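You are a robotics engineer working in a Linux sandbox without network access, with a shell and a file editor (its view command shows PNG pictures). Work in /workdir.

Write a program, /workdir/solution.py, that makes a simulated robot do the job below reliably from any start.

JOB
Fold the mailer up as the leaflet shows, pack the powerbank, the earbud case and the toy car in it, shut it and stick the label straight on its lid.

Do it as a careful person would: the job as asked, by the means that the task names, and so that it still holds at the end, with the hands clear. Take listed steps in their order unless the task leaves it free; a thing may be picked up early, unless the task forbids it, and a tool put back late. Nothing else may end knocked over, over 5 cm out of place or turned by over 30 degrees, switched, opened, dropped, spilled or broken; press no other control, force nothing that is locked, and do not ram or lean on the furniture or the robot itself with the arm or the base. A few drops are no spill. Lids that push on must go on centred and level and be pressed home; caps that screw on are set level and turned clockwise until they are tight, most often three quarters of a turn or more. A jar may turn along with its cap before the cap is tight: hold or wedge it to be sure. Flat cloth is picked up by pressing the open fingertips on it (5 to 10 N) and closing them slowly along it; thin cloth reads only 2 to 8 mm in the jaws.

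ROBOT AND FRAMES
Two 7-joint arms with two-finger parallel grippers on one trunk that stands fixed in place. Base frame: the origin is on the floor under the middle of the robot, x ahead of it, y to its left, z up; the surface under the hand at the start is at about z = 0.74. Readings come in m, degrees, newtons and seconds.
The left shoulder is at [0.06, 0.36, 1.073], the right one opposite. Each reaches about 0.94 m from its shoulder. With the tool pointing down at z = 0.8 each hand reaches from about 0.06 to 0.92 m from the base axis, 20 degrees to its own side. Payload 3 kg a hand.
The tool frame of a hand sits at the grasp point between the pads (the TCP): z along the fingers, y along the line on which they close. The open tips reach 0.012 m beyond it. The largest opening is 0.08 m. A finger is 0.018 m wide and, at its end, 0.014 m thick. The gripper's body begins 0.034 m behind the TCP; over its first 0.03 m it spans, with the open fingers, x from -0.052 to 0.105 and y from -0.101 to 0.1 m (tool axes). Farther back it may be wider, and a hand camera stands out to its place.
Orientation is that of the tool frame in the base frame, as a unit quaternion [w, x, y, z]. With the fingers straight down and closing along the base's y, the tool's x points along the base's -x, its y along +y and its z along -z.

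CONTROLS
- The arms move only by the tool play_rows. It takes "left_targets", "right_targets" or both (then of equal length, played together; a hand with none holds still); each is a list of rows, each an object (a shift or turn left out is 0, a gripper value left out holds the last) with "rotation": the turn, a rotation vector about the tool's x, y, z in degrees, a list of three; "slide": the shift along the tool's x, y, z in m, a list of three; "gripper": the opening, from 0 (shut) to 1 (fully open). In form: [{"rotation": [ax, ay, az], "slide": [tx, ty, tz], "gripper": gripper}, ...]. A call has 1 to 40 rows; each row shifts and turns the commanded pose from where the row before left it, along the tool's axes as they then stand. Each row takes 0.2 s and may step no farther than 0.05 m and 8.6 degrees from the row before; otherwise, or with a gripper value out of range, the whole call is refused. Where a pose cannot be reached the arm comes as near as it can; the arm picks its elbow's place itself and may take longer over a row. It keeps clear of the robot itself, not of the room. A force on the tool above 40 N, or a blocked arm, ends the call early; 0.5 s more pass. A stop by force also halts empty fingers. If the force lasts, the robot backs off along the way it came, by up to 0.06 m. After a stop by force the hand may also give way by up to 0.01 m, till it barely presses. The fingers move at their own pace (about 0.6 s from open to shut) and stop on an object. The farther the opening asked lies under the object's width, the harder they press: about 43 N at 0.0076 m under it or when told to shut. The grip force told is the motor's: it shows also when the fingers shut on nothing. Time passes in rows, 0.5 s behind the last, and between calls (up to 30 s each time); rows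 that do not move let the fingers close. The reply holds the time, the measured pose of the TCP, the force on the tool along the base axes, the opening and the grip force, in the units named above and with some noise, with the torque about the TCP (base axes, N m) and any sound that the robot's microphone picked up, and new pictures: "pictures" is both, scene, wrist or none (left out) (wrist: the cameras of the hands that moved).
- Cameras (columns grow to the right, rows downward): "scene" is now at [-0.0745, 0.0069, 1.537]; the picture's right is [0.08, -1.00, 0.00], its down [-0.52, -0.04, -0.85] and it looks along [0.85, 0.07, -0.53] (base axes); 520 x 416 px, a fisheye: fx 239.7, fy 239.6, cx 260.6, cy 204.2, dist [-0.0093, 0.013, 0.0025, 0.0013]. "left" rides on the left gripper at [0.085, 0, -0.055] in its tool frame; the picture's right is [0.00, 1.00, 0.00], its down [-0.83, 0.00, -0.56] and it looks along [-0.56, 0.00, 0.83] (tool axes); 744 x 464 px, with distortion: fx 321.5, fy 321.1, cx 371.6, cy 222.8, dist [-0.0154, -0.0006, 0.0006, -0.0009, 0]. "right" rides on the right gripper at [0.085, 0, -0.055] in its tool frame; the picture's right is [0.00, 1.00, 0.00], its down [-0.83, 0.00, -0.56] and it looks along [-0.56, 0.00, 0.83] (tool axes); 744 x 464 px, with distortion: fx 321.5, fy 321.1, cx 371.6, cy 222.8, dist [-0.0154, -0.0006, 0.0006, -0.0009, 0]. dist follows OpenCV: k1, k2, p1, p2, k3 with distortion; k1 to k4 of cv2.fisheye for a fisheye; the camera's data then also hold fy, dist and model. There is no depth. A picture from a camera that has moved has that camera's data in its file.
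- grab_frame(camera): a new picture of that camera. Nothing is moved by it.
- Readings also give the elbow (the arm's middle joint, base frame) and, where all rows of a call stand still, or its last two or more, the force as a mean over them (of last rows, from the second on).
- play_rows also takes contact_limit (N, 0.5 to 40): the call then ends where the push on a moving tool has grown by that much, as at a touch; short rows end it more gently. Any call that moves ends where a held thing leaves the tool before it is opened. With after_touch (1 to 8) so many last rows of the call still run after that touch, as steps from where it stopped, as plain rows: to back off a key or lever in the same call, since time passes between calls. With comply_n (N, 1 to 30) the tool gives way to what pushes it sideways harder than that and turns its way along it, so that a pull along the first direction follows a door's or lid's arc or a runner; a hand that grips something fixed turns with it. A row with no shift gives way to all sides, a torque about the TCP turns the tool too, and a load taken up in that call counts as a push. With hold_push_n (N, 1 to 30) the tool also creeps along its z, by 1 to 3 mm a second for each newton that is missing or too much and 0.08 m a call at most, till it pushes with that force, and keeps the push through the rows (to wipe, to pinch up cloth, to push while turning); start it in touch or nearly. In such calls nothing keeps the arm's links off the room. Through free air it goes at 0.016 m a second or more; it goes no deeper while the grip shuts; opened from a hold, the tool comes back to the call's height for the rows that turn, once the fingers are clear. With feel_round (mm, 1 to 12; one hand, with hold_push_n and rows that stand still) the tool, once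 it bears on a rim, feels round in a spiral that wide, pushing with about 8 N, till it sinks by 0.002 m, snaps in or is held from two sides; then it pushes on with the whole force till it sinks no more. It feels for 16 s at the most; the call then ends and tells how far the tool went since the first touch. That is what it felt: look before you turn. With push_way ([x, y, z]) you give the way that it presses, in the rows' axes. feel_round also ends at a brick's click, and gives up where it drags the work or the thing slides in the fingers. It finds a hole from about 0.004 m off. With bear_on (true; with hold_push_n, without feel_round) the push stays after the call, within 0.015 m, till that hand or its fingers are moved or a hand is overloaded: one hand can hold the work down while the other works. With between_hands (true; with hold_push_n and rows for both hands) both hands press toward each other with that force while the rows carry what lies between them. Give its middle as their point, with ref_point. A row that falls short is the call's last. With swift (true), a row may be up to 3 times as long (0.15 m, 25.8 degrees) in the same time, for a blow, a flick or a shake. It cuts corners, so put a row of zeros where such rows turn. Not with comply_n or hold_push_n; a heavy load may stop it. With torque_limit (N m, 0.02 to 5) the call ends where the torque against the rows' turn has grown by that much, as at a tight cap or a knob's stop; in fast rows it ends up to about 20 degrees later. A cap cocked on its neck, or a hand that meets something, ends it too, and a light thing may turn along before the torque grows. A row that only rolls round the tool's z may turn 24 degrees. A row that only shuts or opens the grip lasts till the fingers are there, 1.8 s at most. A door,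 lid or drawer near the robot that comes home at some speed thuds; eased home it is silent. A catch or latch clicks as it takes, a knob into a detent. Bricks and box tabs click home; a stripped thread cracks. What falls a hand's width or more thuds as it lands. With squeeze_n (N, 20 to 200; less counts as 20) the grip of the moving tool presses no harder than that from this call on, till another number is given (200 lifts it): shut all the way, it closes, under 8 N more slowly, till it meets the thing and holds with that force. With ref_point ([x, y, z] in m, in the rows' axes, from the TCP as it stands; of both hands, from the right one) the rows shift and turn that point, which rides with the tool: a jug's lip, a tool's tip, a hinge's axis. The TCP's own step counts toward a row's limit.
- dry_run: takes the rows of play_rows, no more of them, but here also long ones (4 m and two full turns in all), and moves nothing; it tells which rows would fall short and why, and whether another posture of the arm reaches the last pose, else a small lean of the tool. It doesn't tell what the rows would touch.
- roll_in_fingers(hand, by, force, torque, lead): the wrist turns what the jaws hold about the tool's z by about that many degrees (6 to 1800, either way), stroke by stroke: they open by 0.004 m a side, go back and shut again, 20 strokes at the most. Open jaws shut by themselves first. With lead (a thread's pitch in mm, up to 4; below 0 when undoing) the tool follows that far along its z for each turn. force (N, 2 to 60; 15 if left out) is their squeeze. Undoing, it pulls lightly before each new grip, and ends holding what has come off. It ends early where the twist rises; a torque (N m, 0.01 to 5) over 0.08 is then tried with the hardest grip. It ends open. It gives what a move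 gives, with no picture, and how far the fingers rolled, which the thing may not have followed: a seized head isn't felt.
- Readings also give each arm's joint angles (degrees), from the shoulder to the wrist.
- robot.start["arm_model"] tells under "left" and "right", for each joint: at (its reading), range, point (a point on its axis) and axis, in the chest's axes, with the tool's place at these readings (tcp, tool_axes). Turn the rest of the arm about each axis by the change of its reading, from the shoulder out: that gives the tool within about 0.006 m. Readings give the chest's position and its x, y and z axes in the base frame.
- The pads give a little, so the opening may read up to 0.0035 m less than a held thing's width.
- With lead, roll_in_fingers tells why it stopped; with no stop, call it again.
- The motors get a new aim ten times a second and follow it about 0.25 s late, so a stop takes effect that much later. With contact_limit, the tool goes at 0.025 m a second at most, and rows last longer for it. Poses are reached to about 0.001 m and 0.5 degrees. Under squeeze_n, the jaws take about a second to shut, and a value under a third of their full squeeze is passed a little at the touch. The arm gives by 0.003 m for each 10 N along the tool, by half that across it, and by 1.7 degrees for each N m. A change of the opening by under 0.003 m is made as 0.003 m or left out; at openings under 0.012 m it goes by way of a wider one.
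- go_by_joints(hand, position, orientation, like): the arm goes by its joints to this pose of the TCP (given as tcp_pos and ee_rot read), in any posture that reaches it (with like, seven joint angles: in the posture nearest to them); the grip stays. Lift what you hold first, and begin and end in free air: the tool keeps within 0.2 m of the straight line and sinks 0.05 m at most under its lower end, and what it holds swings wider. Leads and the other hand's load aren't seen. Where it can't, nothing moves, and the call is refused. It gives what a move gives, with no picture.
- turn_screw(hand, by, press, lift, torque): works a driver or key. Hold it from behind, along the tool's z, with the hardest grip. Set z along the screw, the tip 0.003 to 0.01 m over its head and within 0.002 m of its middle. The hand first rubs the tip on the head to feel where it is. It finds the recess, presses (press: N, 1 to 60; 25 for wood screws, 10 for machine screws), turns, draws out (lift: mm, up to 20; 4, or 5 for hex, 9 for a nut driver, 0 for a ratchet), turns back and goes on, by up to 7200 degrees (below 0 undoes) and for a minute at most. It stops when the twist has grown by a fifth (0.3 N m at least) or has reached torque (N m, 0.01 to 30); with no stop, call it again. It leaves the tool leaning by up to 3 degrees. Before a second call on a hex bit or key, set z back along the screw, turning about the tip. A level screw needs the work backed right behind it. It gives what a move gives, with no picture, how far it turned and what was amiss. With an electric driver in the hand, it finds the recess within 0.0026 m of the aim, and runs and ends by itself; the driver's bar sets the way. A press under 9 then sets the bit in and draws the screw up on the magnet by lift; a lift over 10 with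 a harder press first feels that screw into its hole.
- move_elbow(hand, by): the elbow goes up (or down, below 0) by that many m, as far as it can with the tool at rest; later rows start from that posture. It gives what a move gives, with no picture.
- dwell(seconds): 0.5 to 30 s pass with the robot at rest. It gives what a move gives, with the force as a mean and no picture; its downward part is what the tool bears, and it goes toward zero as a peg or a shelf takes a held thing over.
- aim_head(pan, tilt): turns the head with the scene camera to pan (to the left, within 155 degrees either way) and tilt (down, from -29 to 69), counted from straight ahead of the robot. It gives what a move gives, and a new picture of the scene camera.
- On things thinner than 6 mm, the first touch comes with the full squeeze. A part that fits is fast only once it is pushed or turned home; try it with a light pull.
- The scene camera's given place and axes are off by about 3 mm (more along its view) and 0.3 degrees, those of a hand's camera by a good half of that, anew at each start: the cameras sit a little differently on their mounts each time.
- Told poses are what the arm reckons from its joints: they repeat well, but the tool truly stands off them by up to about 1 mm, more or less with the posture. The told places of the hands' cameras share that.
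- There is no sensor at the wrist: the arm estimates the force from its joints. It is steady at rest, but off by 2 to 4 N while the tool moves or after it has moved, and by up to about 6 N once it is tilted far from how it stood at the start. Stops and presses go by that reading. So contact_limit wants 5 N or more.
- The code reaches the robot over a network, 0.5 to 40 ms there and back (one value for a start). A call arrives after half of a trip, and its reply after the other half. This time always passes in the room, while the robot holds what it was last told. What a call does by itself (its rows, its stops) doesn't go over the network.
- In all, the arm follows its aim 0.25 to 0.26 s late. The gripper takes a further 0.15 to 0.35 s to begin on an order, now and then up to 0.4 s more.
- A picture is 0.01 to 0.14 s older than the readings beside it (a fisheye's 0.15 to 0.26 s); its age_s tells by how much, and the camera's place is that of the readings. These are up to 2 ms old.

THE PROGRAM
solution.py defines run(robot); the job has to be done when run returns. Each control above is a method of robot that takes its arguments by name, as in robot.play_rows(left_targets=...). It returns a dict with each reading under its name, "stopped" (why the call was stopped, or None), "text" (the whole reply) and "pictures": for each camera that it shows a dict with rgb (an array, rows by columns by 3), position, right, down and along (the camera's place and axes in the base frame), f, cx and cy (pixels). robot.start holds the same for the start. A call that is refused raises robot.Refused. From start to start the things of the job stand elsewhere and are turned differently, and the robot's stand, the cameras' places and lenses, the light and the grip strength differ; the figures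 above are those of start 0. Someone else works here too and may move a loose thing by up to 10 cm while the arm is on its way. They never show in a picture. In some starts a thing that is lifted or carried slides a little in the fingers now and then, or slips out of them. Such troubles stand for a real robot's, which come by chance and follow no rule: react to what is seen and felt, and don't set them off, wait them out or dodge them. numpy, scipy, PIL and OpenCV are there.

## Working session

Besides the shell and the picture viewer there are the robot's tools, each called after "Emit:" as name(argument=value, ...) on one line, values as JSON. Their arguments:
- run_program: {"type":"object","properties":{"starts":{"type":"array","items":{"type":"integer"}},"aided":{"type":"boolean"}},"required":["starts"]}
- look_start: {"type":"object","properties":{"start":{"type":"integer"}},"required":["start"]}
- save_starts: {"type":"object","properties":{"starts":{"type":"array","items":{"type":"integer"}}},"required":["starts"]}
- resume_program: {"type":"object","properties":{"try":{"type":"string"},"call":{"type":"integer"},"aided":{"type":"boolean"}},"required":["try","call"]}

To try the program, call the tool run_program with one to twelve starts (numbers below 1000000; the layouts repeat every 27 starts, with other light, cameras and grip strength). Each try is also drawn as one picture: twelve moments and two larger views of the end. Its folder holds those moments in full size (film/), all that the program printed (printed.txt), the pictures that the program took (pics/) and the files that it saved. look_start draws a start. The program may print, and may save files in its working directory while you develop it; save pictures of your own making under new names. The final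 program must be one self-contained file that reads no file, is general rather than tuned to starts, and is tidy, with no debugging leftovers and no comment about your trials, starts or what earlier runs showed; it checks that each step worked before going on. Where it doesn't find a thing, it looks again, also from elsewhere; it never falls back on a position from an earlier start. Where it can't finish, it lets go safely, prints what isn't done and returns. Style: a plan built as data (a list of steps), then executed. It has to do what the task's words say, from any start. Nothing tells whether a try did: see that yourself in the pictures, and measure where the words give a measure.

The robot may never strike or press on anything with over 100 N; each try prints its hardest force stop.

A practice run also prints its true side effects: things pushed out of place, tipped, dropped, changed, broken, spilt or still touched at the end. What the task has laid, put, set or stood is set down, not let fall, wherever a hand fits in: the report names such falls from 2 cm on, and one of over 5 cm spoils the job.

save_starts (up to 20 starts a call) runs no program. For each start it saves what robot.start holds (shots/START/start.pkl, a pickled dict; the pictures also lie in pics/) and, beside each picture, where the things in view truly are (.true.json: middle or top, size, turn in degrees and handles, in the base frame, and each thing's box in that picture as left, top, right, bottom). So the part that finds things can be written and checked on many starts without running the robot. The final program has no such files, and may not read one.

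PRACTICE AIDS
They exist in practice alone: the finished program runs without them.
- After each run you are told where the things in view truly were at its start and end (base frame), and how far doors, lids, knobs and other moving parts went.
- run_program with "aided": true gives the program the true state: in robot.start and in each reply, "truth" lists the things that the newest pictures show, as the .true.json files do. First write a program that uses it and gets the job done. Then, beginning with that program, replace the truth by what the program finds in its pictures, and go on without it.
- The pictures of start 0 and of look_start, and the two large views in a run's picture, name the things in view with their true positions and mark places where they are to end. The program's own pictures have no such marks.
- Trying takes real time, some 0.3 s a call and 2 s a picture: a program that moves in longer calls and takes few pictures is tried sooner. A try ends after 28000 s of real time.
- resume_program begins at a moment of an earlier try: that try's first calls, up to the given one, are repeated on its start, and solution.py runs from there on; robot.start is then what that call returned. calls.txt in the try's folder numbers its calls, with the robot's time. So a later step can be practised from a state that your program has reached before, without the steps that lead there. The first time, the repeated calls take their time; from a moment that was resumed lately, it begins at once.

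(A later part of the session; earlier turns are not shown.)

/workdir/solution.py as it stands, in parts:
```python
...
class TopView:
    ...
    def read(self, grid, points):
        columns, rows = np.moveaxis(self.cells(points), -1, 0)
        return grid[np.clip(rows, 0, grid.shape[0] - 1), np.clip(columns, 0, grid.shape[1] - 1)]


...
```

```bash
cd /workdir && ls runs | tail -20 && cat build && cat src/*.py | diff - solution.py | head; wc -l solution.py; python -c "import ast;ast.parse(open('solution.py').read())"
```

```text
074_start2020
074_start2022
074_start2024
075_start19
076_start19
077_start19
077_start2005
078_start1024
079_start2997
079_start2999
079_start3001
079_start3002
079_start3004
079_start3005
079_start3006
079_start3008
079_start3011
079_start3015
079_start3019
079_start3020
#!/usr/bin/env python3
"""./build final | ./build [vision=1] [truth=0] [from=RUN:CALL] [plan="PLAN[:]=steps('a','b')"] [setup=code] [film='scene'] [extra=file]"""
import sys,glob,base64
src=''.join(open(f).read() for f in sorted(glob.glob('/workdir/src/*.py')))
if sys.argv[1:]!=['final']:
    cfg=dict(a.split('=',1) for a in sys.argv[1:])
    for k in ('vision','truth','call'):
        if k in cfg: cfg[k]=int(cfg[k])
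    if 'from' in cfg:
        run,call=cfg.pop('from').split(':'); d,=glob.glob(f'/workdir/runs/{run}') or glob.glob(f'/workdir/runs/{run}*'); cfg['call']=int(call)
        cfg['state']=base64.b64encode(open(d+'/state%04d.pkl'%int(call),'rb').read()).decode()
    src+='\nCFG = '+repr(cfg)+open('/workdir/dev/harness.py').read()
    if 'extra' in cfg: src+=open(cfg['extra']).read()
compile(src,'s','exec'); open('/workdir/solution.py','w').write(src)
1797 solution.py
```

View /workdir/runs/079_start3004/film.png

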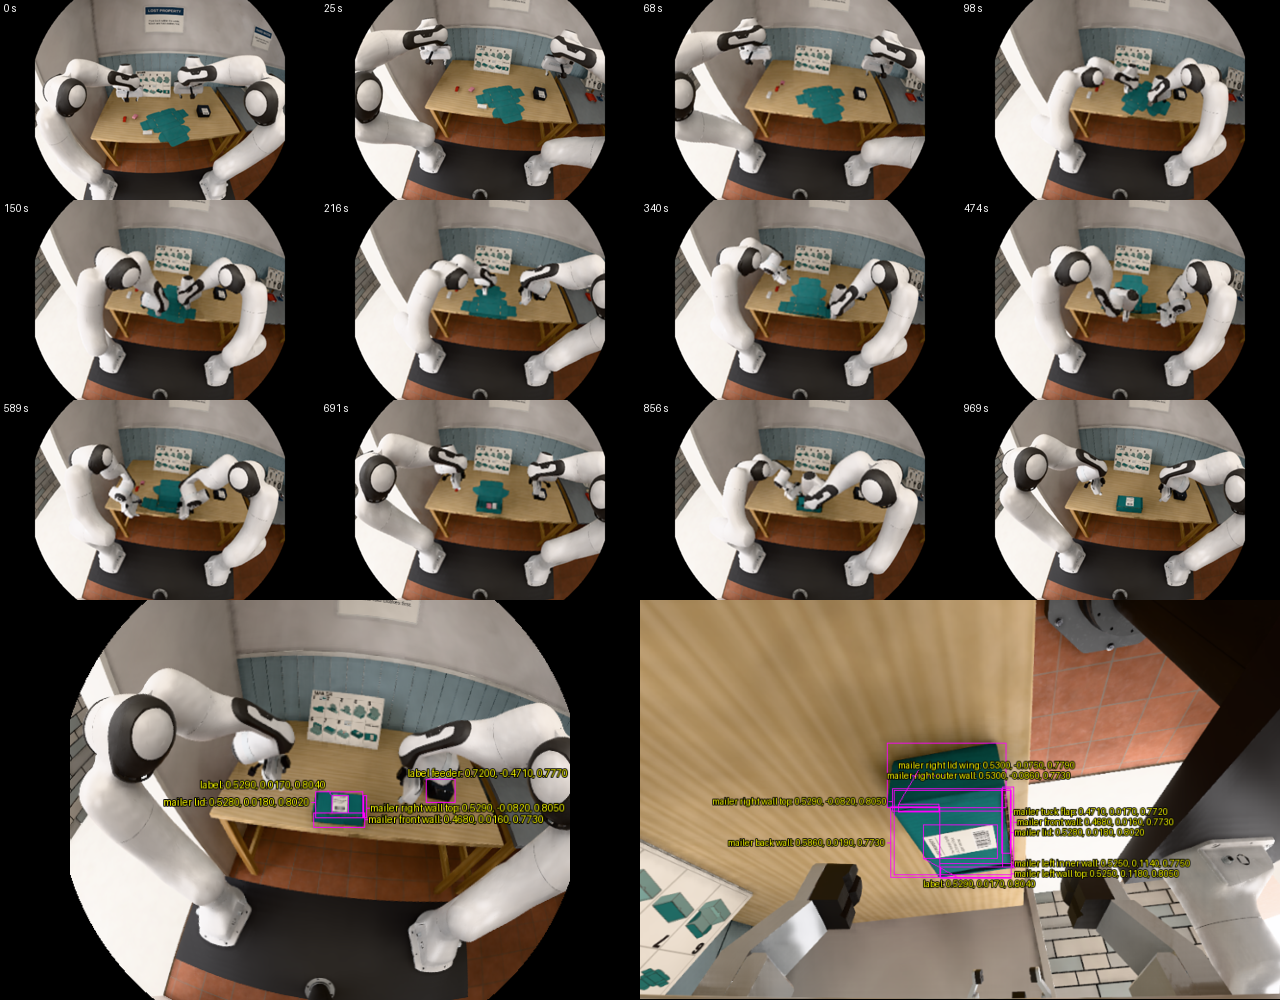

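Emit:
run_program(starts=[3025,3027,3030,3034,3036,3037,3039,3040,3041,3043,3044,3045])

```text
start 3025: the program ran to its end; ended at 861 s after 434 calls; force stops 0; side effects: none; picture: runs/080_start3025/film.png
truly, at the start (base frame, m): mailer middle [0.504, 0.02, 0.741], turned -100.0 degrees; powerbank middle [0.705, 0.309, 0.75], turned 150.0 degrees; mailer inside top [0.508, 0.019, 0.743], turned -100.0 degrees; earbud case middle [0.401, 0.385, 0.751], turned 15.0 degrees; toy car middle [0.435, 0.502, 0.752], turned -36.0 degrees; label middle [0.468, -0.353, 0.815], turned -94.0 degrees; mailer left inner wall middle [0.539, 0.221, 0.741], turned to 0.0 degrees (shut 90.0, open 0.0); mailer left wall top middle [0.533, 0.187, 0.741], turned to 0.0 degrees (shut 90.0, open 0.0); mailer right front ear middle [0.395, -0.089, 0.741], turned to -0.0 degrees (shut 90.0, open 0.0); mailer front wall middle [0.415, 0.035, 0.741], turned to 0.0 degrees (shut 90.0, open 0.0); mailer right outer wall middle [0.481, -0.113, 0.741], turned to -0.0 degrees (shut 90.0, open 0.0); mailer left front ear middle [0.438, 0.16, 0.741], turned to -0.0 degrees (shut 90.0, open 0.0); mailer left outer wall middle [0.527, 0.153, 0.741], turned to -0.0 degrees (shut 90.0, open 0.0); mailer right wall top middle [0.475, -0.147, 0.741], turned to 0.0 degrees (shut 90.0, open 0.0); mailer right inner wall middle [0.47, -0.181, 0.741], turned to 0.0 degrees (shut 90.0, open 0.0); mailer right back ear middle [0.571, -0.12, 0.741], turned to 0.0 degrees (shut 90.0, open 0.0)
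truly, at the end (base frame, m): label middle [0.528, 0.097, 0.804], turned -89.0 degrees; mailer left wall top middle [0.524, 0.2, 0.805], turned to 82.7 degrees (shut 90.0, open 0.0); mailer right wall top middle [0.53, -0.001, 0.805], turned to 81.2 degrees (shut 90.0, open 0.0); mailer left outer wall middle [0.524, 0.203, 0.773], turned to 89.6 degrees (shut 90.0, open 0.0); mailer right outer wall middle [0.53, -0.004, 0.773], turned to 89.6 degrees (shut 90.0, open 0.0); mailer left lid wing middle [0.525, 0.192, 0.779], turned to 89.0 degrees (shut 90.0, open 0.0); mailer left inner wall middle [0.524, 0.196, 0.774], turned to 96.6 degrees (shut 90.0, open 0.0); mailer right lid wing middle [0.53, 0.007, 0.779], turned to 89.1 degrees (shut 90.0, open 0.0); mailer right inner wall middle [0.53, 0.003, 0.775], turned to 98.1 degrees (shut 90.0, open 0.0); mailer lid middle [0.527, 0.1, 0.802], turned to 91.5 degrees (shut 90.0, open 0.0); mailer front wall middle [0.467, 0.098, 0.773], turned to 89.4 degrees (shut 90.0, open 0.0); mailer tuck flap middle [0.47, 0.098, 0.772], turned to 88.1 degrees (shut 90.0, open 0.0); mailer back wall middle [0.585, 0.101, 0.773], turned to 90.8 degrees (shut 90.0, open 0.0); label feeder middle [0.508, -0.355, 0.777], turned -94.0 degrees
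truly, parts that move: mailer left inner wall turns from 90 (shut) to 0 (open) degrees: 0 at the start, 0 to 107.4 on the way, 96.6 at the end; mailer left wall top turns from 90 (shut) to 0 (open) degrees: 0 at the start, -0.2 to 98.1 on the way, 82.7 at the end; mailer right front ear turns from 90 (shut) to 0 (open) degrees: -0 at the start, -3.6 to 172 on the way, 89.5 at the end; mailer front wall turns from 90 (shut) to 0 (open) degrees: 0 at the start, -0.1 to 138.4 on the way, 89.4 at the end; mailer right outer wall turns from 90 (shut) to 0 (open) degrees: -0 at the start, -0 to 90.9 on the way, 89.6 at the end; mailer left front ear turns from 90 (shut) to 0 (open) degrees: -0 at the start, -3.6 to 172 on the way, 89.5 at the end; mailer left outer wall turns from 90 (shut) to 0 (open) degrees: -0 at the start, -0 to 90.4 on the way, 89.6 at the end; mailer right wall top turns from 90 (shut) to 0 (open) degrees: 0 at the start, -0.2 to 90.5 on the way, 81.2 at the end

start 3027: the program ran to its end; ended at 897 s after 454 calls; force stops 0; side effects: none; picture: runs/080_start3027/film.png
truly, at the start (base frame, m): mailer middle [0.621, -0.031, 0.741], turned -46.0 degrees; powerbank middle [0.613, 0.23, 0.75], turned 44.0 degrees; mailer inside top [0.624, -0.029, 0.743], turned -46.0 degrees; earbud case middle [0.485, 0.273, 0.751], turned -154.0 degrees; toy car middle [0.556, 0.36, 0.752], turned -48.0 degrees; label middle [0.624, -0.397, 0.815], turned -60.0 degrees; mailer right front ear middle [0.644, -0.184, 0.741], turned to -0.0 degrees (shut 90.0, open 0.0); label feeder middle [0.658, -0.377, 0.777], turned -60.0 degrees; mailer right wall top middle [0.738, -0.154, 0.741], turned to 0.0 degrees (shut 90.0, open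 0.0); mailer right outer wall middle [0.714, -0.129, 0.741], turned to -0.0 degrees (shut 90.0, open 0.0); mailer right inner wall middle [0.762, -0.179, 0.741], turned to 0.0 degrees (shut 90.0, open 0.0); mailer left lid wing middle [0.671, 0.176, 0.741], turned to 0.0 degrees (shut 90.0, open 0.0); mailer left back ear middle [0.598, 0.121, 0.741], turned to 0.0 degrees (shut 90.0, open 0.0); mailer front wall middle [0.556, -0.094, 0.741], turned to 0.0 degrees (shut 90.0, open 0.0); mailer left inner wall middle [0.479, 0.116, 0.741], turned to 0.0 degrees (shut 90.0, open 0.0); mailer right back ear middle [0.772, -0.061, 0.741], turned to 0.0 degrees (shut 90.0, open 0.0)
truly, at the end (base frame, m): label middle [0.528, 0.02, 0.804], turned -89.0 degrees; mailer right wall top middle [0.53, -0.079, 0.805], turned to 80.7 degrees (shut 90.0, open 0.0); mailer left wall top middle [0.527, 0.121, 0.805], turned to 84.5 degrees (shut 90.0, open 0.0); mailer right outer wall middle [0.53, -0.083, 0.773], turned to 89.6 degrees (shut 90.0, open 0.0); mailer left outer wall middle [0.527, 0.124, 0.773], turned to 89.6 degrees (shut 90.0, open 0.0); mailer right lid wing middle [0.531, -0.072, 0.779], turned to 89.1 degrees (shut 90.0, open 0.0); mailer left lid wing middle [0.528, 0.113, 0.779], turned to 89.0 degrees (shut 90.0, open 0.0); mailer right inner wall middle [0.53, -0.076, 0.775], turned to 98.5 degrees (shut 90.0, open 0.0); mailer left inner wall middle [0.527, 0.117, 0.774], turned to 94.8 degrees (shut 90.0, open 0.0); mailer lid middle [0.529, 0.021, 0.802], turned to 91.5 degrees (shut 90.0, open 0.0); mailer front wall middle [0.469, 0.02, 0.773], turned to 89.4 degrees (shut 90.0, open 0.0); mailer tuck flap middle [0.472, 0.02, 0.772], turned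 to 88.1 degrees (shut 90.0, open 0.0); mailer back wall middle [0.587, 0.022, 0.773], turned to 90.8 degrees (shut 90.0, open 0.0); label feeder middle [0.658, -0.377, 0.777], turned -60.0 degrees
truly, parts that move: mailer right front ear turns from 90 (shut) to 0 (open) degrees: -0 at the start, -4.1 to 172 on the way, 89.5 at the end; mailer right wall top turns from 90 (shut) to 0 (open) degrees: 0 at the start, -0.2 to 82.6 on the way, 80.7 at the end; mailer right outer wall turns from 90 (shut) to 0 (open) degrees: -0 at the start, -0 to 91.2 on the way, 89.6 at the end; mailer right inner wall turns from 90 (shut) to 0 (open) degrees: 0 at the start, 0 to 111 on the way, 98.5 at the end; mailer left lid wing turns from 90 (shut) to 0 (open) degrees: 0 at the start, 0 to 100.8 on the way, 89 at the end; mailer left back ear turns from 90 (shut) to 0 (open) degrees: 0 at the start, -1.3 to 172 on the way, 89.5 at the end; mailer front wall turns from 90 (shut) to 0 (open) degrees: 0 at the start, 0 to 138.9 on the way, 89.4 at the end; mailer left inner wall turns from 90 (shut) to 0 (open) degrees: 0 at the start, 0 to 108 on the way, 94.8 at the end

start 3030: the program ran to its end; ended at 909 s after 462 calls; force stops 0; side effects: none; picture: runs/080_start3030/film.png
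truly, at the start (base frame, m): mailer middle [0.398, 0.025, 0.741], turned -104.0 degrees; powerbank middle [0.587, 0.256, 0.75], turned -151.0 degrees; mailer inside top [0.401, 0.024, 0.743], turned -104.0 degrees; earbud case middle [0.635, 0.358, 0.751], turned 3.0 degrees; toy car middle [0.448, 0.348, 0.752], turned -25.0 degrees; label middle [0.597, -0.2, 0.815], turned -106.0 degrees; label feeder middle [0.635, -0.211, 0.777], turned -106.0 degrees; mailer right lid wing middle [0.544, -0.13, 0.741], turned to 0.0 degrees (shut 90.0, open 0.0); mailer lid middle [0.572, -0.018, 0.741], turned to -0.0 degrees (shut 90.0, open 0.0); mailer tuck flap middle [0.654, -0.039, 0.741], turned to -0.0 degrees (shut 90.0, open 0.0); mailer right back ear middle [0.454, -0.119, 0.741], turned to 0.0 degrees (shut 90.0, open 0.0); mailer back wall middle [0.486, 0.003, 0.741], turned to -0.0 degrees (shut 90.0, open 0.0); mailer left inner wall middle [0.447, 0.223, 0.741], turned to 0.0 degrees (shut 90.0, open 0.0); mailer left lid wing middle [0.6, 0.093, 0.741], turned to 0.0 degrees (shut 90.0, open 0.0); mailer right outer wall middle [0.365, -0.106, 0.741], turned to -0.0 degrees (shut 90.0, open 0.0); mailer left wall top middle [0.439, 0.19, 0.741], turned to 0.0 degrees (shut 90.0, open 0.0)
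truly, at the end (base frame, m): label middle [0.529, 0.199, 0.804], turned -89.0 degrees; mailer left wall top middle [0.525, 0.301, 0.805], turned to 83.8 degrees (shut 90.0, open 0.0); mailer right wall top middle [0.531, 0.1, 0.805], turned to 80.5 degrees (shut 90.0, open 0.0); mailer left outer wall middle [0.525, 0.304, 0.773], turned to 89.6 degrees (shut 90.0, open 0.0); mailer right outer wall middle [0.531, 0.097, 0.773], turned to 89.6 degrees (shut 90.0, open 0.0); mailer left lid wing middle [0.527, 0.293, 0.779], turned to 89.0 degrees (shut 90.0, open 0.0); mailer left inner wall middle [0.525, 0.297, 0.774], turned to 95.5 degrees (shut 90.0, open 0.0); mailer right inner wall middle [0.531, 0.104, 0.775], turned to 98.8 degrees (shut 90.0, open 0.0); mailer lid middle [0.529, 0.2, 0.802], turned to 91.5 degrees (shut 90.0, open 0.0); mailer front wall middle [0.469, 0.199, 0.773], turned to 89.4 degrees (shut 90.0, open 0.0); mailer tuck flap middle [0.472, 0.199, 0.772], turned to 88.1 degrees (shut 90.0, open 0.0); mailer back wall middle [0.587, 0.202, 0.773], turned to 90.8 degrees (shut 90.0, open 0.0); label feeder middle [0.635, -0.211, 0.777], turned -106.0 degrees
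truly, parts that move: mailer right lid wing turns from 90 (shut) to 0 (open) degrees: 0 at the start, 0 to 100.5 on the way, 89.1 at the end; mailer lid turns from 90 (shut) to 0 (open) degrees: -0 at the start, -1.2 to 91.5 on the way, 91.5 at the end; mailer tuck flap turns from 90 (shut) to 0 (open) degrees: -0 at the start, -0 to 111 on the way, 88.1 at the end; mailer right back ear turns from 90 (shut) to 0 (open) degrees: 0 at the start, -3.8 to 171.7 on the way, 89.5 at the end; mailer back wall turns from 90 (shut) to 0 (open) degrees: -0 at the start, -0 to 91.2 on the way, 90.8 at the end; mailer left inner wall turns from 90 (shut) to 0 (open) degrees: 0 at the start, 0 to 109.8 on the way, 95.5 at the end; mailer left lid wing turns from 90 (shut) to 0 (open) degrees: 0 at the start, -0.7 to 99.6 on the way, 89 at the end; mailer right outer wall turns from 90 (shut) to 0 (open) degrees: -0 at the start, -0.1 to 90.4 on the way, 89.6 at the end

start 3034: the program ran to its end; ended at 879 s after 443 calls; force stops 0; side effects: none; picture: runs/080_start3034/film.png
truly, at the start (base frame, m): mailer middle [0.504, 0.121, 0.741], turned -104.0 degrees; powerbank middle [0.598, 0.392, 0.75], turned -81.0 degrees; mailer inside top [0.508, 0.12, 0.743], turned -104.0 degrees; earbud case middle [0.735, 0.274, 0.751], turned 173.0 degrees; toy car middle [0.436, 0.345, 0.752], turned -172.0 degrees; label middle [0.698, -0.248, 0.815], turned -114.0 degrees; mailer left inner wall middle [0.554, 0.319, 0.741], turned to 0.0 degrees (shut 90.0, open 0.0); mailer left wall top middle [0.546, 0.285, 0.741], turned to 0.0 degrees (shut 90.0, open 0.0); mailer left outer wall middle [0.537, 0.252, 0.741], turned to -0.0 degrees (shut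 90.0, open 0.0); mailer left front ear middle [0.449, 0.265, 0.741], turned to -0.0 degrees (shut 90.0, open 0.0); mailer left back ear middle [0.622, 0.221, 0.741], turned to 0.0 degrees (shut 90.0, open 0.0); mailer right inner wall middle [0.454, -0.077, 0.741], turned to 0.0 degrees (shut 90.0, open 0.0); mailer right wall top middle [0.462, -0.044, 0.741], turned to 0.0 degrees (shut 90.0, open 0.0); mailer right back ear middle [0.559, -0.024, 0.741], turned to 0.0 degrees (shut 90.0, open 0.0); mailer right outer wall middle [0.471, -0.01, 0.741], turned to -0.0 degrees (shut 90.0, open 0.0); mailer right lid wing middle [0.65, -0.036, 0.741], turned to 0.0 degrees (shut 90.0, open 0.0)
truly, at the end (base frame, m): label middle [0.524, 0.077, 0.804], turned -87.0 degrees; mailer left wall top middle [0.52, 0.179, 0.805], turned to 81.2 degrees (shut 90.0, open 0.0); mailer right wall top middle [0.531, -0.021, 0.805], turned to 79.6 degrees (shut 90.0, open 0.0); mailer left outer wall middle [0.52, 0.182, 0.773], turned to 89.6 degrees (shut 90.0, open 0.0); mailer right outer wall middle [0.532, -0.024, 0.773], turned to 89.6 degrees (shut 90.0, open 0.0); mailer left lid wing middle [0.521, 0.171, 0.779], turned to 89.0 degrees (shut 90.0, open 0.0); mailer left inner wall middle [0.52, 0.175, 0.775], turned to 98.1 degrees (shut 90.0, open 0.0); mailer right inner wall middle [0.531, -0.017, 0.775], turned to 99.6 degrees (shut 90.0, open 0.0); mailer lid middle [0.526, 0.079, 0.802], turned to 91.5 degrees (shut 90.0, open 0.0); mailer front wall middle [0.466, 0.076, 0.773], turned to 89.4 degrees (shut 90.0, open 0.0); mailer tuck flap middle [0.47, 0.076, 0.772], turned to 88.1 degrees (shut 90.0, open 0.0); mailer back wall middle [0.584, 0.082, 0.773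], turned to 90.8 degrees (shut 90.0, open 0.0); label feeder middle [0.734, -0.264, 0.777], turned -114.0 degrees
truly, parts that move: mailer left inner wall turns from 90 (shut) to 0 (open) degrees: 0 at the start, 0 to 109.9 on the way, 98.1 at the end; mailer left wall top turns from 90 (shut) to 0 (open) degrees: 0 at the start, -0.2 to 98.1 on the way, 81.2 at the end; mailer left outer wall turns from 90 (shut) to 0 (open) degrees: -0 at the start, -0 to 90.4 on the way, 89.6 at the end; mailer left front ear turns from 90 (shut) to 0 (open) degrees: -0 at the start, -3.4 to 172 on the way, 89.5 at the end; mailer left back ear turns from 90 (shut) to 0 (open) degrees: 0 at the start, -1.2 to 172 on the way, 89.5 at the end; mailer right inner wall turns from 90 (shut) to 0 (open) degrees: 0 at the start, 0 to 111.4 on the way, 99.6 at the end; mailer right wall top turns from 90 (shut) to 0 (open) degrees: 0 at the start, -0.2 to 89.2 on the way, 79.6 at the end; mailer right back ear turns from 90 (shut) to 0 (open) degrees: 0 at the start, -3.7 to 169.7 on the way, 89.5 at the end

start 3036: the program ran to its end; ended at 838 s after 398 calls; force stops 0; side effects: none; picture: runs/080_start3036/film.png
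truly, at the start (base frame, m): mailer middle [0.566, 0.11, 0.741], turned -120.0 degrees; powerbank middle [0.67, 0.43, 0.75], turned 80.0 degrees; mailer inside top [0.569, 0.108, 0.743], turned -120.0 degrees; earbud case middle [0.593, 0.4, 0.751], turned 70.0 degrees; toy car middle [0.744, 0.388, 0.752], turned 107.0 degrees; label middle [0.72, -0.298, 0.815], turned -58.0 degrees; mailer right back ear middle [0.58, -0.044, 0.741], turned to 0.0 degrees (shut 90.0, open 0.0); mailer right outer wall middle [0.498, -0.007, 0.741], turned to -0.0 degrees (shut 90.0, open 0.0); mailer right wall top middle [0.481, -0.038, 0.741], turned to 0.0 degrees (shut 90.0, open 0.0); mailer right inner wall middle [0.464, -0.067, 0.741], turned to 0.0 degrees (shut 90.0, open 0.0); mailer right lid wing middle [0.664, -0.08, 0.741], turned to 0.0 degrees (shut 90.0, open 0.0); mailer back wall middle [0.644, 0.064, 0.741], turned to -0.0 degrees (shut 90.0, open 0.0); mailer left front ear middle [0.551, 0.263, 0.741], turned to -0.0 degrees (shut 90.0, open 0.0); mailer right front ear middle [0.425, 0.045, 0.741], turned to -0.0 degrees (shut 90.0, open 0.0); mailer lid middle [0.721, 0.02, 0.741], turned to -0.0 degrees (shut 90.0, open 0.0); mailer front wall middle [0.487, 0.155, 0.741], turned to 0.0 degrees (shut 90.0, open 0.0)
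truly, at the end (base frame, m): label middle [0.534, 0.028, 0.804], turned -88.0 degrees; mailer left wall top middle [0.532, 0.129, 0.805], turned to 82.1 degrees (shut 90.0, open 0.0); mailer right wall top middle [0.539, -0.071, 0.805], turned to 80.3 degrees (shut 90.0, open 0.0); mailer left outer wall middle [0.532, 0.132, 0.773], turned to 89.6 degrees (shut 90.0, open 0.0); mailer left lid wing middle [0.534, 0.121, 0.779], turned to 89.0 degrees (shut 90.0, open 0.0); mailer right outer wall middle [0.539, -0.075, 0.773], turned to 89.6 degrees (shut 90.0, open 0.0); mailer left inner wall middle [0.533, 0.125, 0.774], turned to 97.2 degrees (shut 90.0, open 0.0); mailer right lid wing middle [0.54, -0.064, 0.779], turned to 89.1 degrees (shut 90.0, open 0.0); mailer right inner wall middle [0.539, -0.068, 0.775], turned to 99.0 degrees (shut 90.0, open 0.0); mailer lid middle [0.536, 0.029, 0.802], turned to 91.5 degrees (shut 90.0, open 0.0); mailer front wall middle [0.476, 0.027, 0.773], turned to 89.4 degrees (shut 90.0, open 0.0); mailer tuck flap middle [0.48, 0.027, 0.772], turned to 88.1 degrees (shut 90.0, open 0.0); mailer back wall middle [0.594, 0.031, 0.773], turned to 90.8 degrees (shut 90.0, open 0.0); label feeder middle [0.754, -0.277, 0.777], turned -58.0 degrees
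truly, parts that move: mailer right back ear turns from 90 (shut) to 0 (open) degrees: 0 at the start, -3.8 to 172 on the way, 89.5 at the end; mailer right outer wall turns from 90 (shut) to 0 (open) degrees: -0 at the start, -0 to 90.6 on the way, 89.6 at the end; mailer right wall top turns from 90 (shut) to 0 (open) degrees: 0 at the start, -0.2 to 91.2 on the way, 80.3 at the end; mailer right inner wall turns from 90 (shut) to 0 (open) degrees: 0 at the start, 0 to 110.1 on the way, 99 at the end; mailer right lid wing turns from 90 (shut) to 0 (open) degrees: 0 at the start, 0 to 99.8 on the way, 89.1 at the end; mailer back wall turns from 90 (shut) to 0 (open) degrees: -0 at the start, -0 to 91.2 on the way, 90.8 at the end; mailer left front ear turns from 90 (shut) to 0 (open) degrees: -0 at the start, -3.2 to 172 on the way, 89.5 at the end; mailer right front ear turns from 90 (shut) to 0 (open) degrees: -0 at the start, -3.2 to 172 on the way, 89.5 at the end

start 3037: the program ran to its end; ended at 970 s after 505 calls; force stops 1, the hardest at 40 N; side effects: none; picture: runs/080_start3037/film.png
truly, at the start (base frame, m): mailer middle [0.369, -0.09, 0.741], turned -94.0 degrees; powerbank middle [0.446, 0.317, 0.75], turned 5.0 degrees; mailer inside top [0.373, -0.091, 0.743], turned -94.0 degrees; earbud case middle [0.542, 0.144, 0.751], turned 127.0 degrees; toy car middle [0.335, 0.209, 0.752], turned -81.0 degrees; label middle [0.612, -0.365, 0.815], turned -122.0 degrees; mailer left inner wall middle [0.384, 0.113, 0.741], turned to 0.0 degrees (shut 90.0, open 0.0); mailer right lid wing middle [0.539, -0.219, 0.741], turned to 0.0 degrees (shut 90.0, open 0.0); mailer tuck flap middle [0.633, -0.111, 0.741],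 turned to -0.0 degrees (shut 90.0, open 0.0); mailer lid middle [0.548, -0.104, 0.741], turned to -0.0 degrees (shut 90.0, open 0.0); mailer left wall top middle [0.382, 0.079, 0.741], turned to 0.0 degrees (shut 90.0, open 0.0); mailer left back ear middle [0.467, 0.029, 0.741], turned to 0.0 degrees (shut 90.0, open 0.0); label feeder middle [0.646, -0.386, 0.777], turned -122.0 degrees; mailer left lid wing middle [0.557, 0.011, 0.741], turned to 0.0 degrees (shut 90.0, open 0.0); mailer right back ear middle [0.448, -0.223, 0.741], turned to 0.0 degrees (shut 90.0, open 0.0); mailer left outer wall middle [0.379, 0.044, 0.741], turned to -0.0 degrees (shut 90.0, open 0.0)
truly, at the end (base frame, m): label middle [0.524, 0.024, 0.804], turned -89.0 degrees; mailer left wall top middle [0.521, 0.125, 0.805], turned to 87.7 degrees (shut 90.0, open 0.0); mailer right wall top middle [0.527, -0.075, 0.805], turned to 79.5 degrees (shut 90.0, open 0.0); mailer left outer wall middle [0.521, 0.128, 0.773], turned to 89.6 degrees (shut 90.0, open 0.0); mailer right outer wall middle [0.527, -0.079, 0.773], turned to 89.7 degrees (shut 90.0, open 0.0); mailer left lid wing middle [0.522, 0.117, 0.779], turned to 89.0 degrees (shut 90.0, open 0.0); mailer right inner wall middle [0.527, -0.072, 0.775], turned to 99.8 degrees (shut 90.0, open 0.0); mailer left inner wall middle [0.521, 0.121, 0.774], turned to 91.6 degrees (shut 90.0, open 0.0); mailer lid middle [0.525, 0.025, 0.802], turned to 91.5 degrees (shut 90.0, open 0.0); mailer front wall middle [0.465, 0.023, 0.773], turned to 89.4 degrees (shut 90.0, open 0.0); mailer tuck flap middle [0.468, 0.023, 0.772], turned to 88.1 degrees (shut 90.0, open 0.0); mailer back wall middle [0.583, 0.026, 0.773], turned to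 90.8 degrees (shut 90.0, open 0.0); label feeder middle [0.646, -0.386, 0.777], turned -122.0 degrees; leaflet middle [0.898, -0.128, 0.873], turned -96.0 degrees
truly, parts that move: mailer left inner wall turns from 90 (shut) to 0 (open) degrees: 0 at the start, 0 to 109.2 on the way, 91.6 at the end; mailer right lid wing turns from 90 (shut) to 0 (open) degrees: 0 at the start, 0 to 101 on the way, 89.1 at the end; mailer tuck flap turns from 90 (shut) to 0 (open) degrees: -0 at the start, -0.1 to 108.9 on the way, 88.1 at the end; mailer lid turns from 90 (shut) to 0 (open) degrees: -0 at the start, -0.7 to 91.5 on the way, 91.5 at the end; mailer left wall top turns from 90 (shut) to 0 (open) degrees: 0 at the start, -0.2 to 98.2 on the way, 87.7 at the end; mailer left back ear turns from 90 (shut) to 0 (open) degrees: 0 at the start, -1.2 to 171.5 on the way, 89.5 at the end; mailer left lid wing turns from 90 (shut) to 0 (open) degrees: 0 at the start, 0 to 98.9 on the way, 89 at the end; mailer right back ear turns from 90 (shut) to 0 (open) degrees: 0 at the start, -3.6 to 170.7 on the way, 89.5 at the end

start 3039: the program ran to its end; ended at 882 s after 429 calls; force stops 0; side effects: none; picture: runs/080_start3039/film.png
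truly, at the start (base frame, m): mailer middle [0.479, -0.049, 0.741], turned -102.0 degrees; powerbank middle [0.394, 0.412, 0.75], turned 177.0 degrees; mailer inside top [0.483, -0.049, 0.743], turned -102.0 degrees; earbud case middle [0.407, 0.277, 0.751], turned 147.0 degrees; toy car middle [0.523, 0.359, 0.752], turned -167.0 degrees; label middle [0.573, -0.382, 0.815], turned -81.0 degrees; mailer left inner wall middle [0.52, 0.151, 0.741], turned to 0.0 degrees (shut 90.0, open 0.0); mailer right lid wing middle [0.632, -0.198, 0.741], turned to 0.0 degrees (shut 90.0, open 0.0); mailer left wall top middle [0.513, 0.118, 0.741], turned to 0.0 degrees (shut 90.0, open 0.0); label feeder middle [0.613, -0.376, 0.777], turned -81.0 degrees; mailer right back ear middle [0.541, -0.19, 0.741], turned to 0.0 degrees (shut 90.0, open 0.0); mailer lid middle [0.655, -0.085, 0.741], turned to -0.0 degrees (shut 90.0, open 0.0); mailer left outer wall middle [0.506, 0.084, 0.741], turned to -0.0 degrees (shut 90.0, open 0.0); mailer tuck flap middle [0.738, -0.102, 0.741], turned to -0.0 degrees (shut 90.0, open 0.0); mailer left front ear middle [0.417, 0.093, 0.741], turned to -0.0 degrees (shut 90.0, open 0.0); mailer back wall middle [0.568, -0.067, 0.741], turned to -0.0 degrees (shut 90.0, open 0.0)
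truly, at the end (base frame, m): label middle [0.528, 0.017, 0.804], turned -89.0 degrees; mailer left wall top middle [0.523, 0.117, 0.805], turned to 81.2 degrees (shut 90.0, open 0.0); mailer right wall top middle [0.529, -0.083, 0.805], turned to 80.6 degrees (shut 90.0, open 0.0); mailer left outer wall middle [0.523, 0.12, 0.773], turned to 89.6 degrees (shut 90.0, open 0.0); mailer left lid wing middle [0.524, 0.109, 0.779], turned to 89.0 degrees (shut 90.0, open 0.0); mailer right outer wall middle [0.529, -0.087, 0.773], turned to 89.6 degrees (shut 90.0, open 0.0); mailer left inner wall middle [0.523, 0.113, 0.775], turned to 98.0 degrees (shut 90.0, open 0.0); mailer right inner wall middle [0.529, -0.079, 0.775], turned to 98.6 degrees (shut 90.0, open 0.0); mailer lid middle [0.527, 0.017, 0.802], turned to 91.5 degrees (shut 90.0, open 0.0); label feeder middle [0.613, -0.376, 0.777], turned -81.0 degrees; mailer front wall middle [0.467, 0.015, 0.773], turned to 89.4 degrees (shut 90.0, open 0.0); mailer tuck flap middle [0.47, 0.015, 0.772], turned to 88.1 degrees (shut 90.0, open 0.0); mailer back wall middle [0.585, 0.019, 0.773], turned to 90.8 degrees (shut 90.0, open 0.0)
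truly, parts that move: mailer left inner wall turns from 90 (shut) to 0 (open) degrees: 0 at the start, 0 to 109.9 on the way, 98 at the end; mailer right lid wing turns from 90 (shut) to 0 (open) degrees: 0 at the start, 0 to 102.4 on the way, 89.1 at the end; mailer left wall top turns from 90 (shut) to 0 (open) degrees: 0 at the start, -0.2 to 98.2 on the way, 81.2 at the end; mailer right back ear turns from 90 (shut) to 0 (open) degrees: 0 at the start, -4 to 172 on the way, 89.5 at the end; mailer lid turns from 90 (shut) to 0 (open) degrees: -0 at the start, -0.7 to 91.5 on the way, 91.5 at the end; mailer left outer wall turns from 90 (shut) to 0 (open) degrees: -0 at the start, -0 to 90.4 on the way, 89.6 at the end; mailer tuck flap turns from 90 (shut) to 0 (open) degrees: -0 at the start, -0 to 110.4 on the way, 88.1 at the end; mailer left front ear turns from 90 (shut) to 0 (open) degrees: -0 at the start, -3.1 to 172 on the way, 89.5 at the end

start 3040: the program ran to its end; ended at 926 s after 454 calls; force stops 0; side effects: none; picture: runs/080_start3040/film.png
truly, at the start (base frame, m): mailer middle [0.605, 0.038, 0.741], turned 176.0 degrees; powerbank middle [0.61, 0.286, 0.75], turned 92.0 degrees; mailer inside top [0.605, 0.034, 0.743], turned 176.0 degrees; earbud case middle [0.542, 0.381, 0.751], turned -152.0 degrees; toy car middle [0.741, 0.271, 0.752], turned -144.0 degrees; label middle [0.571, -0.41, 0.815], turned -90.0 degrees; mailer left lid wing middle [0.707, -0.15, 0.741], turned to 0.0 degrees (shut 90.0, open 0.0); mailer lid middle [0.592, -0.141, 0.741], turned to -0.0 degrees (shut 90.0, open 0.0); mailer back wall middle [0.599, -0.052, 0.741], turned to -0.0 degrees (shut 90.0, open 0.0); mailer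 left back ear middle [0.725, -0.06, 0.741], turned to 0.0 degrees (shut 90.0, open 0.0); mailer right front ear middle [0.485, 0.136, 0.741], turned to -0.0 degrees (shut 90.0, open 0.0); mailer tuck flap middle [0.587, -0.226, 0.741], turned to -0.0 degrees (shut 90.0, open 0.0); mailer front wall middle [0.611, 0.128, 0.741], turned to 0.0 degrees (shut 90.0, open 0.0); mailer right lid wing middle [0.477, -0.134, 0.741], turned to 0.0 degrees (shut 90.0, open 0.0); mailer left outer wall middle [0.74, 0.029, 0.741], turned to -0.0 degrees (shut 90.0, open 0.0); mailer left wall top middle [0.774, 0.026, 0.741], turned to 0.0 degrees (shut 90.0, open 0.0)
truly, at the end (base frame, m): label middle [0.527, 0.02, 0.804], turned -87.0 degrees; mailer left wall top middle [0.519, 0.12, 0.805], turned to 84.5 degrees (shut 90.0, open 0.0); mailer right wall top middle [0.529, -0.081, 0.805], turned to 82.5 degrees (shut 90.0, open 0.0); mailer left outer wall middle [0.519, 0.123, 0.773], turned to 89.6 degrees (shut 90.0, open 0.0); mailer right outer wall middle [0.529, -0.084, 0.773], turned to 89.6 degrees (shut 90.0, open 0.0); mailer left lid wing middle [0.521, 0.112, 0.779], turned to 89.0 degrees (shut 90.0, open 0.0); mailer left inner wall middle [0.52, 0.116, 0.774], turned to 94.9 degrees (shut 90.0, open 0.0); mailer right lid wing middle [0.529, -0.073, 0.779], turned to 89.0 degrees (shut 90.0, open 0.0); mailer right inner wall middle [0.528, -0.077, 0.774], turned to 96.7 degrees (shut 90.0, open 0.0); mailer lid middle [0.525, 0.02, 0.802], turned to 91.5 degrees (shut 90.0, open 0.0); mailer front wall middle [0.465, 0.017, 0.773], turned to 89.4 degrees (shut 90.0, open 0.0); mailer tuck flap middle [0.468, 0.017, 0.772], turned to 88.1 degrees (shut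 90.0, open 0.0); mailer back wall middle [0.583, 0.022, 0.773], turned to 90.8 degrees (shut 90.0, open 0.0); label feeder middle [0.611, -0.409, 0.777], turned -90.0 degrees
truly, parts that move: mailer left lid wing turns from 90 (shut) to 0 (open) degrees: 0 at the start, 0 to 101.2 on the way, 89 at the end; mailer lid turns from 90 (shut) to 0 (open) degrees: -0 at the start, -0.9 to 91.5 on the way, 91.5 at the end; mailer back wall turns from 90 (shut) to 0 (open) degrees: -0 at the start, -0 to 91.2 on the way, 90.8 at the end; mailer left back ear turns from 90 (shut) to 0 (open) degrees: 0 at the start, -1.3 to 172 on the way, 89.5 at the end; mailer right front ear turns from 90 (shut) to 0 (open) degrees: -0 at the start, -3.4 to 172 on the way, 89.5 at the end; mailer tuck flap turns from 90 (shut) to 0 (open) degrees: -0 at the start, -0 to 109.5 on the way, 88.1 at the end; mailer front wall turns from 90 (shut) to 0 (open) degrees: 0 at the start, -0.2 to 138.6 on the way, 89.4 at the end; mailer right lid wing turns from 90 (shut) to 0 (open) degrees: 0 at the start, 0 to 102.9 on the way, 89 at the end

start 3041: the program ran to its end; ended at 812 s after 389 calls; force stops 0; side effects: none; picture: runs/080_start3041/film.png
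truly, at the start (base frame, m): mailer middle [0.547, 0.103, 0.741], turned -93.0 degrees; powerbank middle [0.774, 0.409, 0.75], turned 143.0 degrees; mailer inside top [0.551, 0.103, 0.743], turned -93.0 degrees; earbud case middle [0.535, 0.465, 0.751], turned 170.0 degrees; toy car middle [0.615, 0.373, 0.752], turned -25.0 degrees; label middle [0.685, -0.296, 0.815], turned -111.0 degrees; mailer right inner wall middle [0.538, -0.101, 0.741], turned to 0.0 degrees (shut 90.0, open 0.0); mailer right wall top middle [0.539, -0.066, 0.741], turned to 0.0 degrees (shut 90.0, open 0.0); mailer right back ear middle [0.63, -0.027, 0.741], turned to 0.0 degrees (shut 90.0, open 0.0); mailer right outer wall middle [0.541, -0.032, 0.741], turned to -0.0 degrees (shut 90.0, open 0.0); mailer right lid wing middle [0.721, -0.02, 0.741], turned to 0.0 degrees (shut 90.0, open 0.0); mailer right front ear middle [0.452, -0.019, 0.741], turned to -0.0 degrees (shut 90.0, open 0.0); label feeder middle [0.723, -0.31, 0.777], turned -111.0 degrees; mailer back wall middle [0.637, 0.099, 0.741], turned to -0.0 degrees (shut 90.0, open 0.0); mailer left front ear middle [0.463, 0.233, 0.741], turned to -0.0 degrees (shut 90.0, open 0.0); mailer left inner wall middle [0.556, 0.307, 0.741], turned to 0.0 degrees (shut 90.0, open 0.0)
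truly, at the end (base frame, m): label middle [0.531, 0.03, 0.804], turned -89.0 degrees; mailer left wall top middle [0.527, 0.13, 0.805], turned to 87.8 degrees (shut 90.0, open 0.0); mailer right wall top middle [0.531, -0.07, 0.805], turned to 81.3 degrees (shut 90.0, open 0.0); mailer left outer wall middle [0.527, 0.133, 0.773], turned to 89.6 degrees (shut 90.0, open 0.0); mailer left lid wing middle [0.528, 0.122, 0.779], turned to 89.0 degrees (shut 90.0, open 0.0); mailer right outer wall middle [0.531, -0.074, 0.773], turned to 89.6 degrees (shut 90.0, open 0.0); mailer left inner wall middle [0.527, 0.126, 0.774], turned to 91.6 degrees (shut 90.0, open 0.0); mailer right lid wing middle [0.532, -0.062, 0.779], turned to 89.1 degrees (shut 90.0, open 0.0); mailer right inner wall middle [0.531, -0.067, 0.775], turned to 98.0 degrees (shut 90.0, open 0.0); mailer lid middle [0.53, 0.03, 0.802], turned to 91.5 degrees (shut 90.0, open 0.0); mailer front wall middle [0.47, 0.029, 0.773], turned to 89.4 degrees (shut 90.0, open 0.0); mailer tuck flap middle [0.473, 0.029, 0.772], turned to 88.1 degrees (shut 90.0, open 0.0); mailer back wall middle [0.587, 0.031, 0.773], turned to 90.8 degrees (shut 90.0, open 0.0); label feeder middle [0.723, -0.31, 0.777], turned -110.0 degrees
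truly, parts that move: mailer right inner wall turns from 90 (shut) to 0 (open) degrees: 0 at the start, 0 to 109.2 on the way, 98 at the end; mailer right wall top turns from 90 (shut) to 0 (open) degrees: 0 at the start, -0.2 to 92.1 on the way, 81.3 at the end; mailer right back ear turns from 90 (shut) to 0 (open) degrees: 0 at the start, -3.7 to 172 on the way, 89.5 at the end; mailer right outer wall turns from 90 (shut) to 0 (open) degrees: -0 at the start, -0 to 90.6 on the way, 89.6 at the end; mailer right lid wing turns from 90 (shut) to 0 (open) degrees: 0 at the start, 0 to 101.6 on the way, 89.1 at the end; mailer right front ear turns from 90 (shut) to 0 (open) degrees: -0 at the start, -3.9 to 172 on the way, 89.5 at the end; mailer back wall turns from 90 (shut) to 0 (open) degrees: -0 at the start, -0 to 91.2 on the way, 90.8 at the end; mailer left front ear turns from 90 (shut) to 0 (open) degrees: -0 at the start, -3.9 to 172 on the way, 89.5 at the end

start 3043: the program ran to its end; ended at 839 s after 418 calls; force stops 0; side effects: none; picture: runs/080_start3043/film.png
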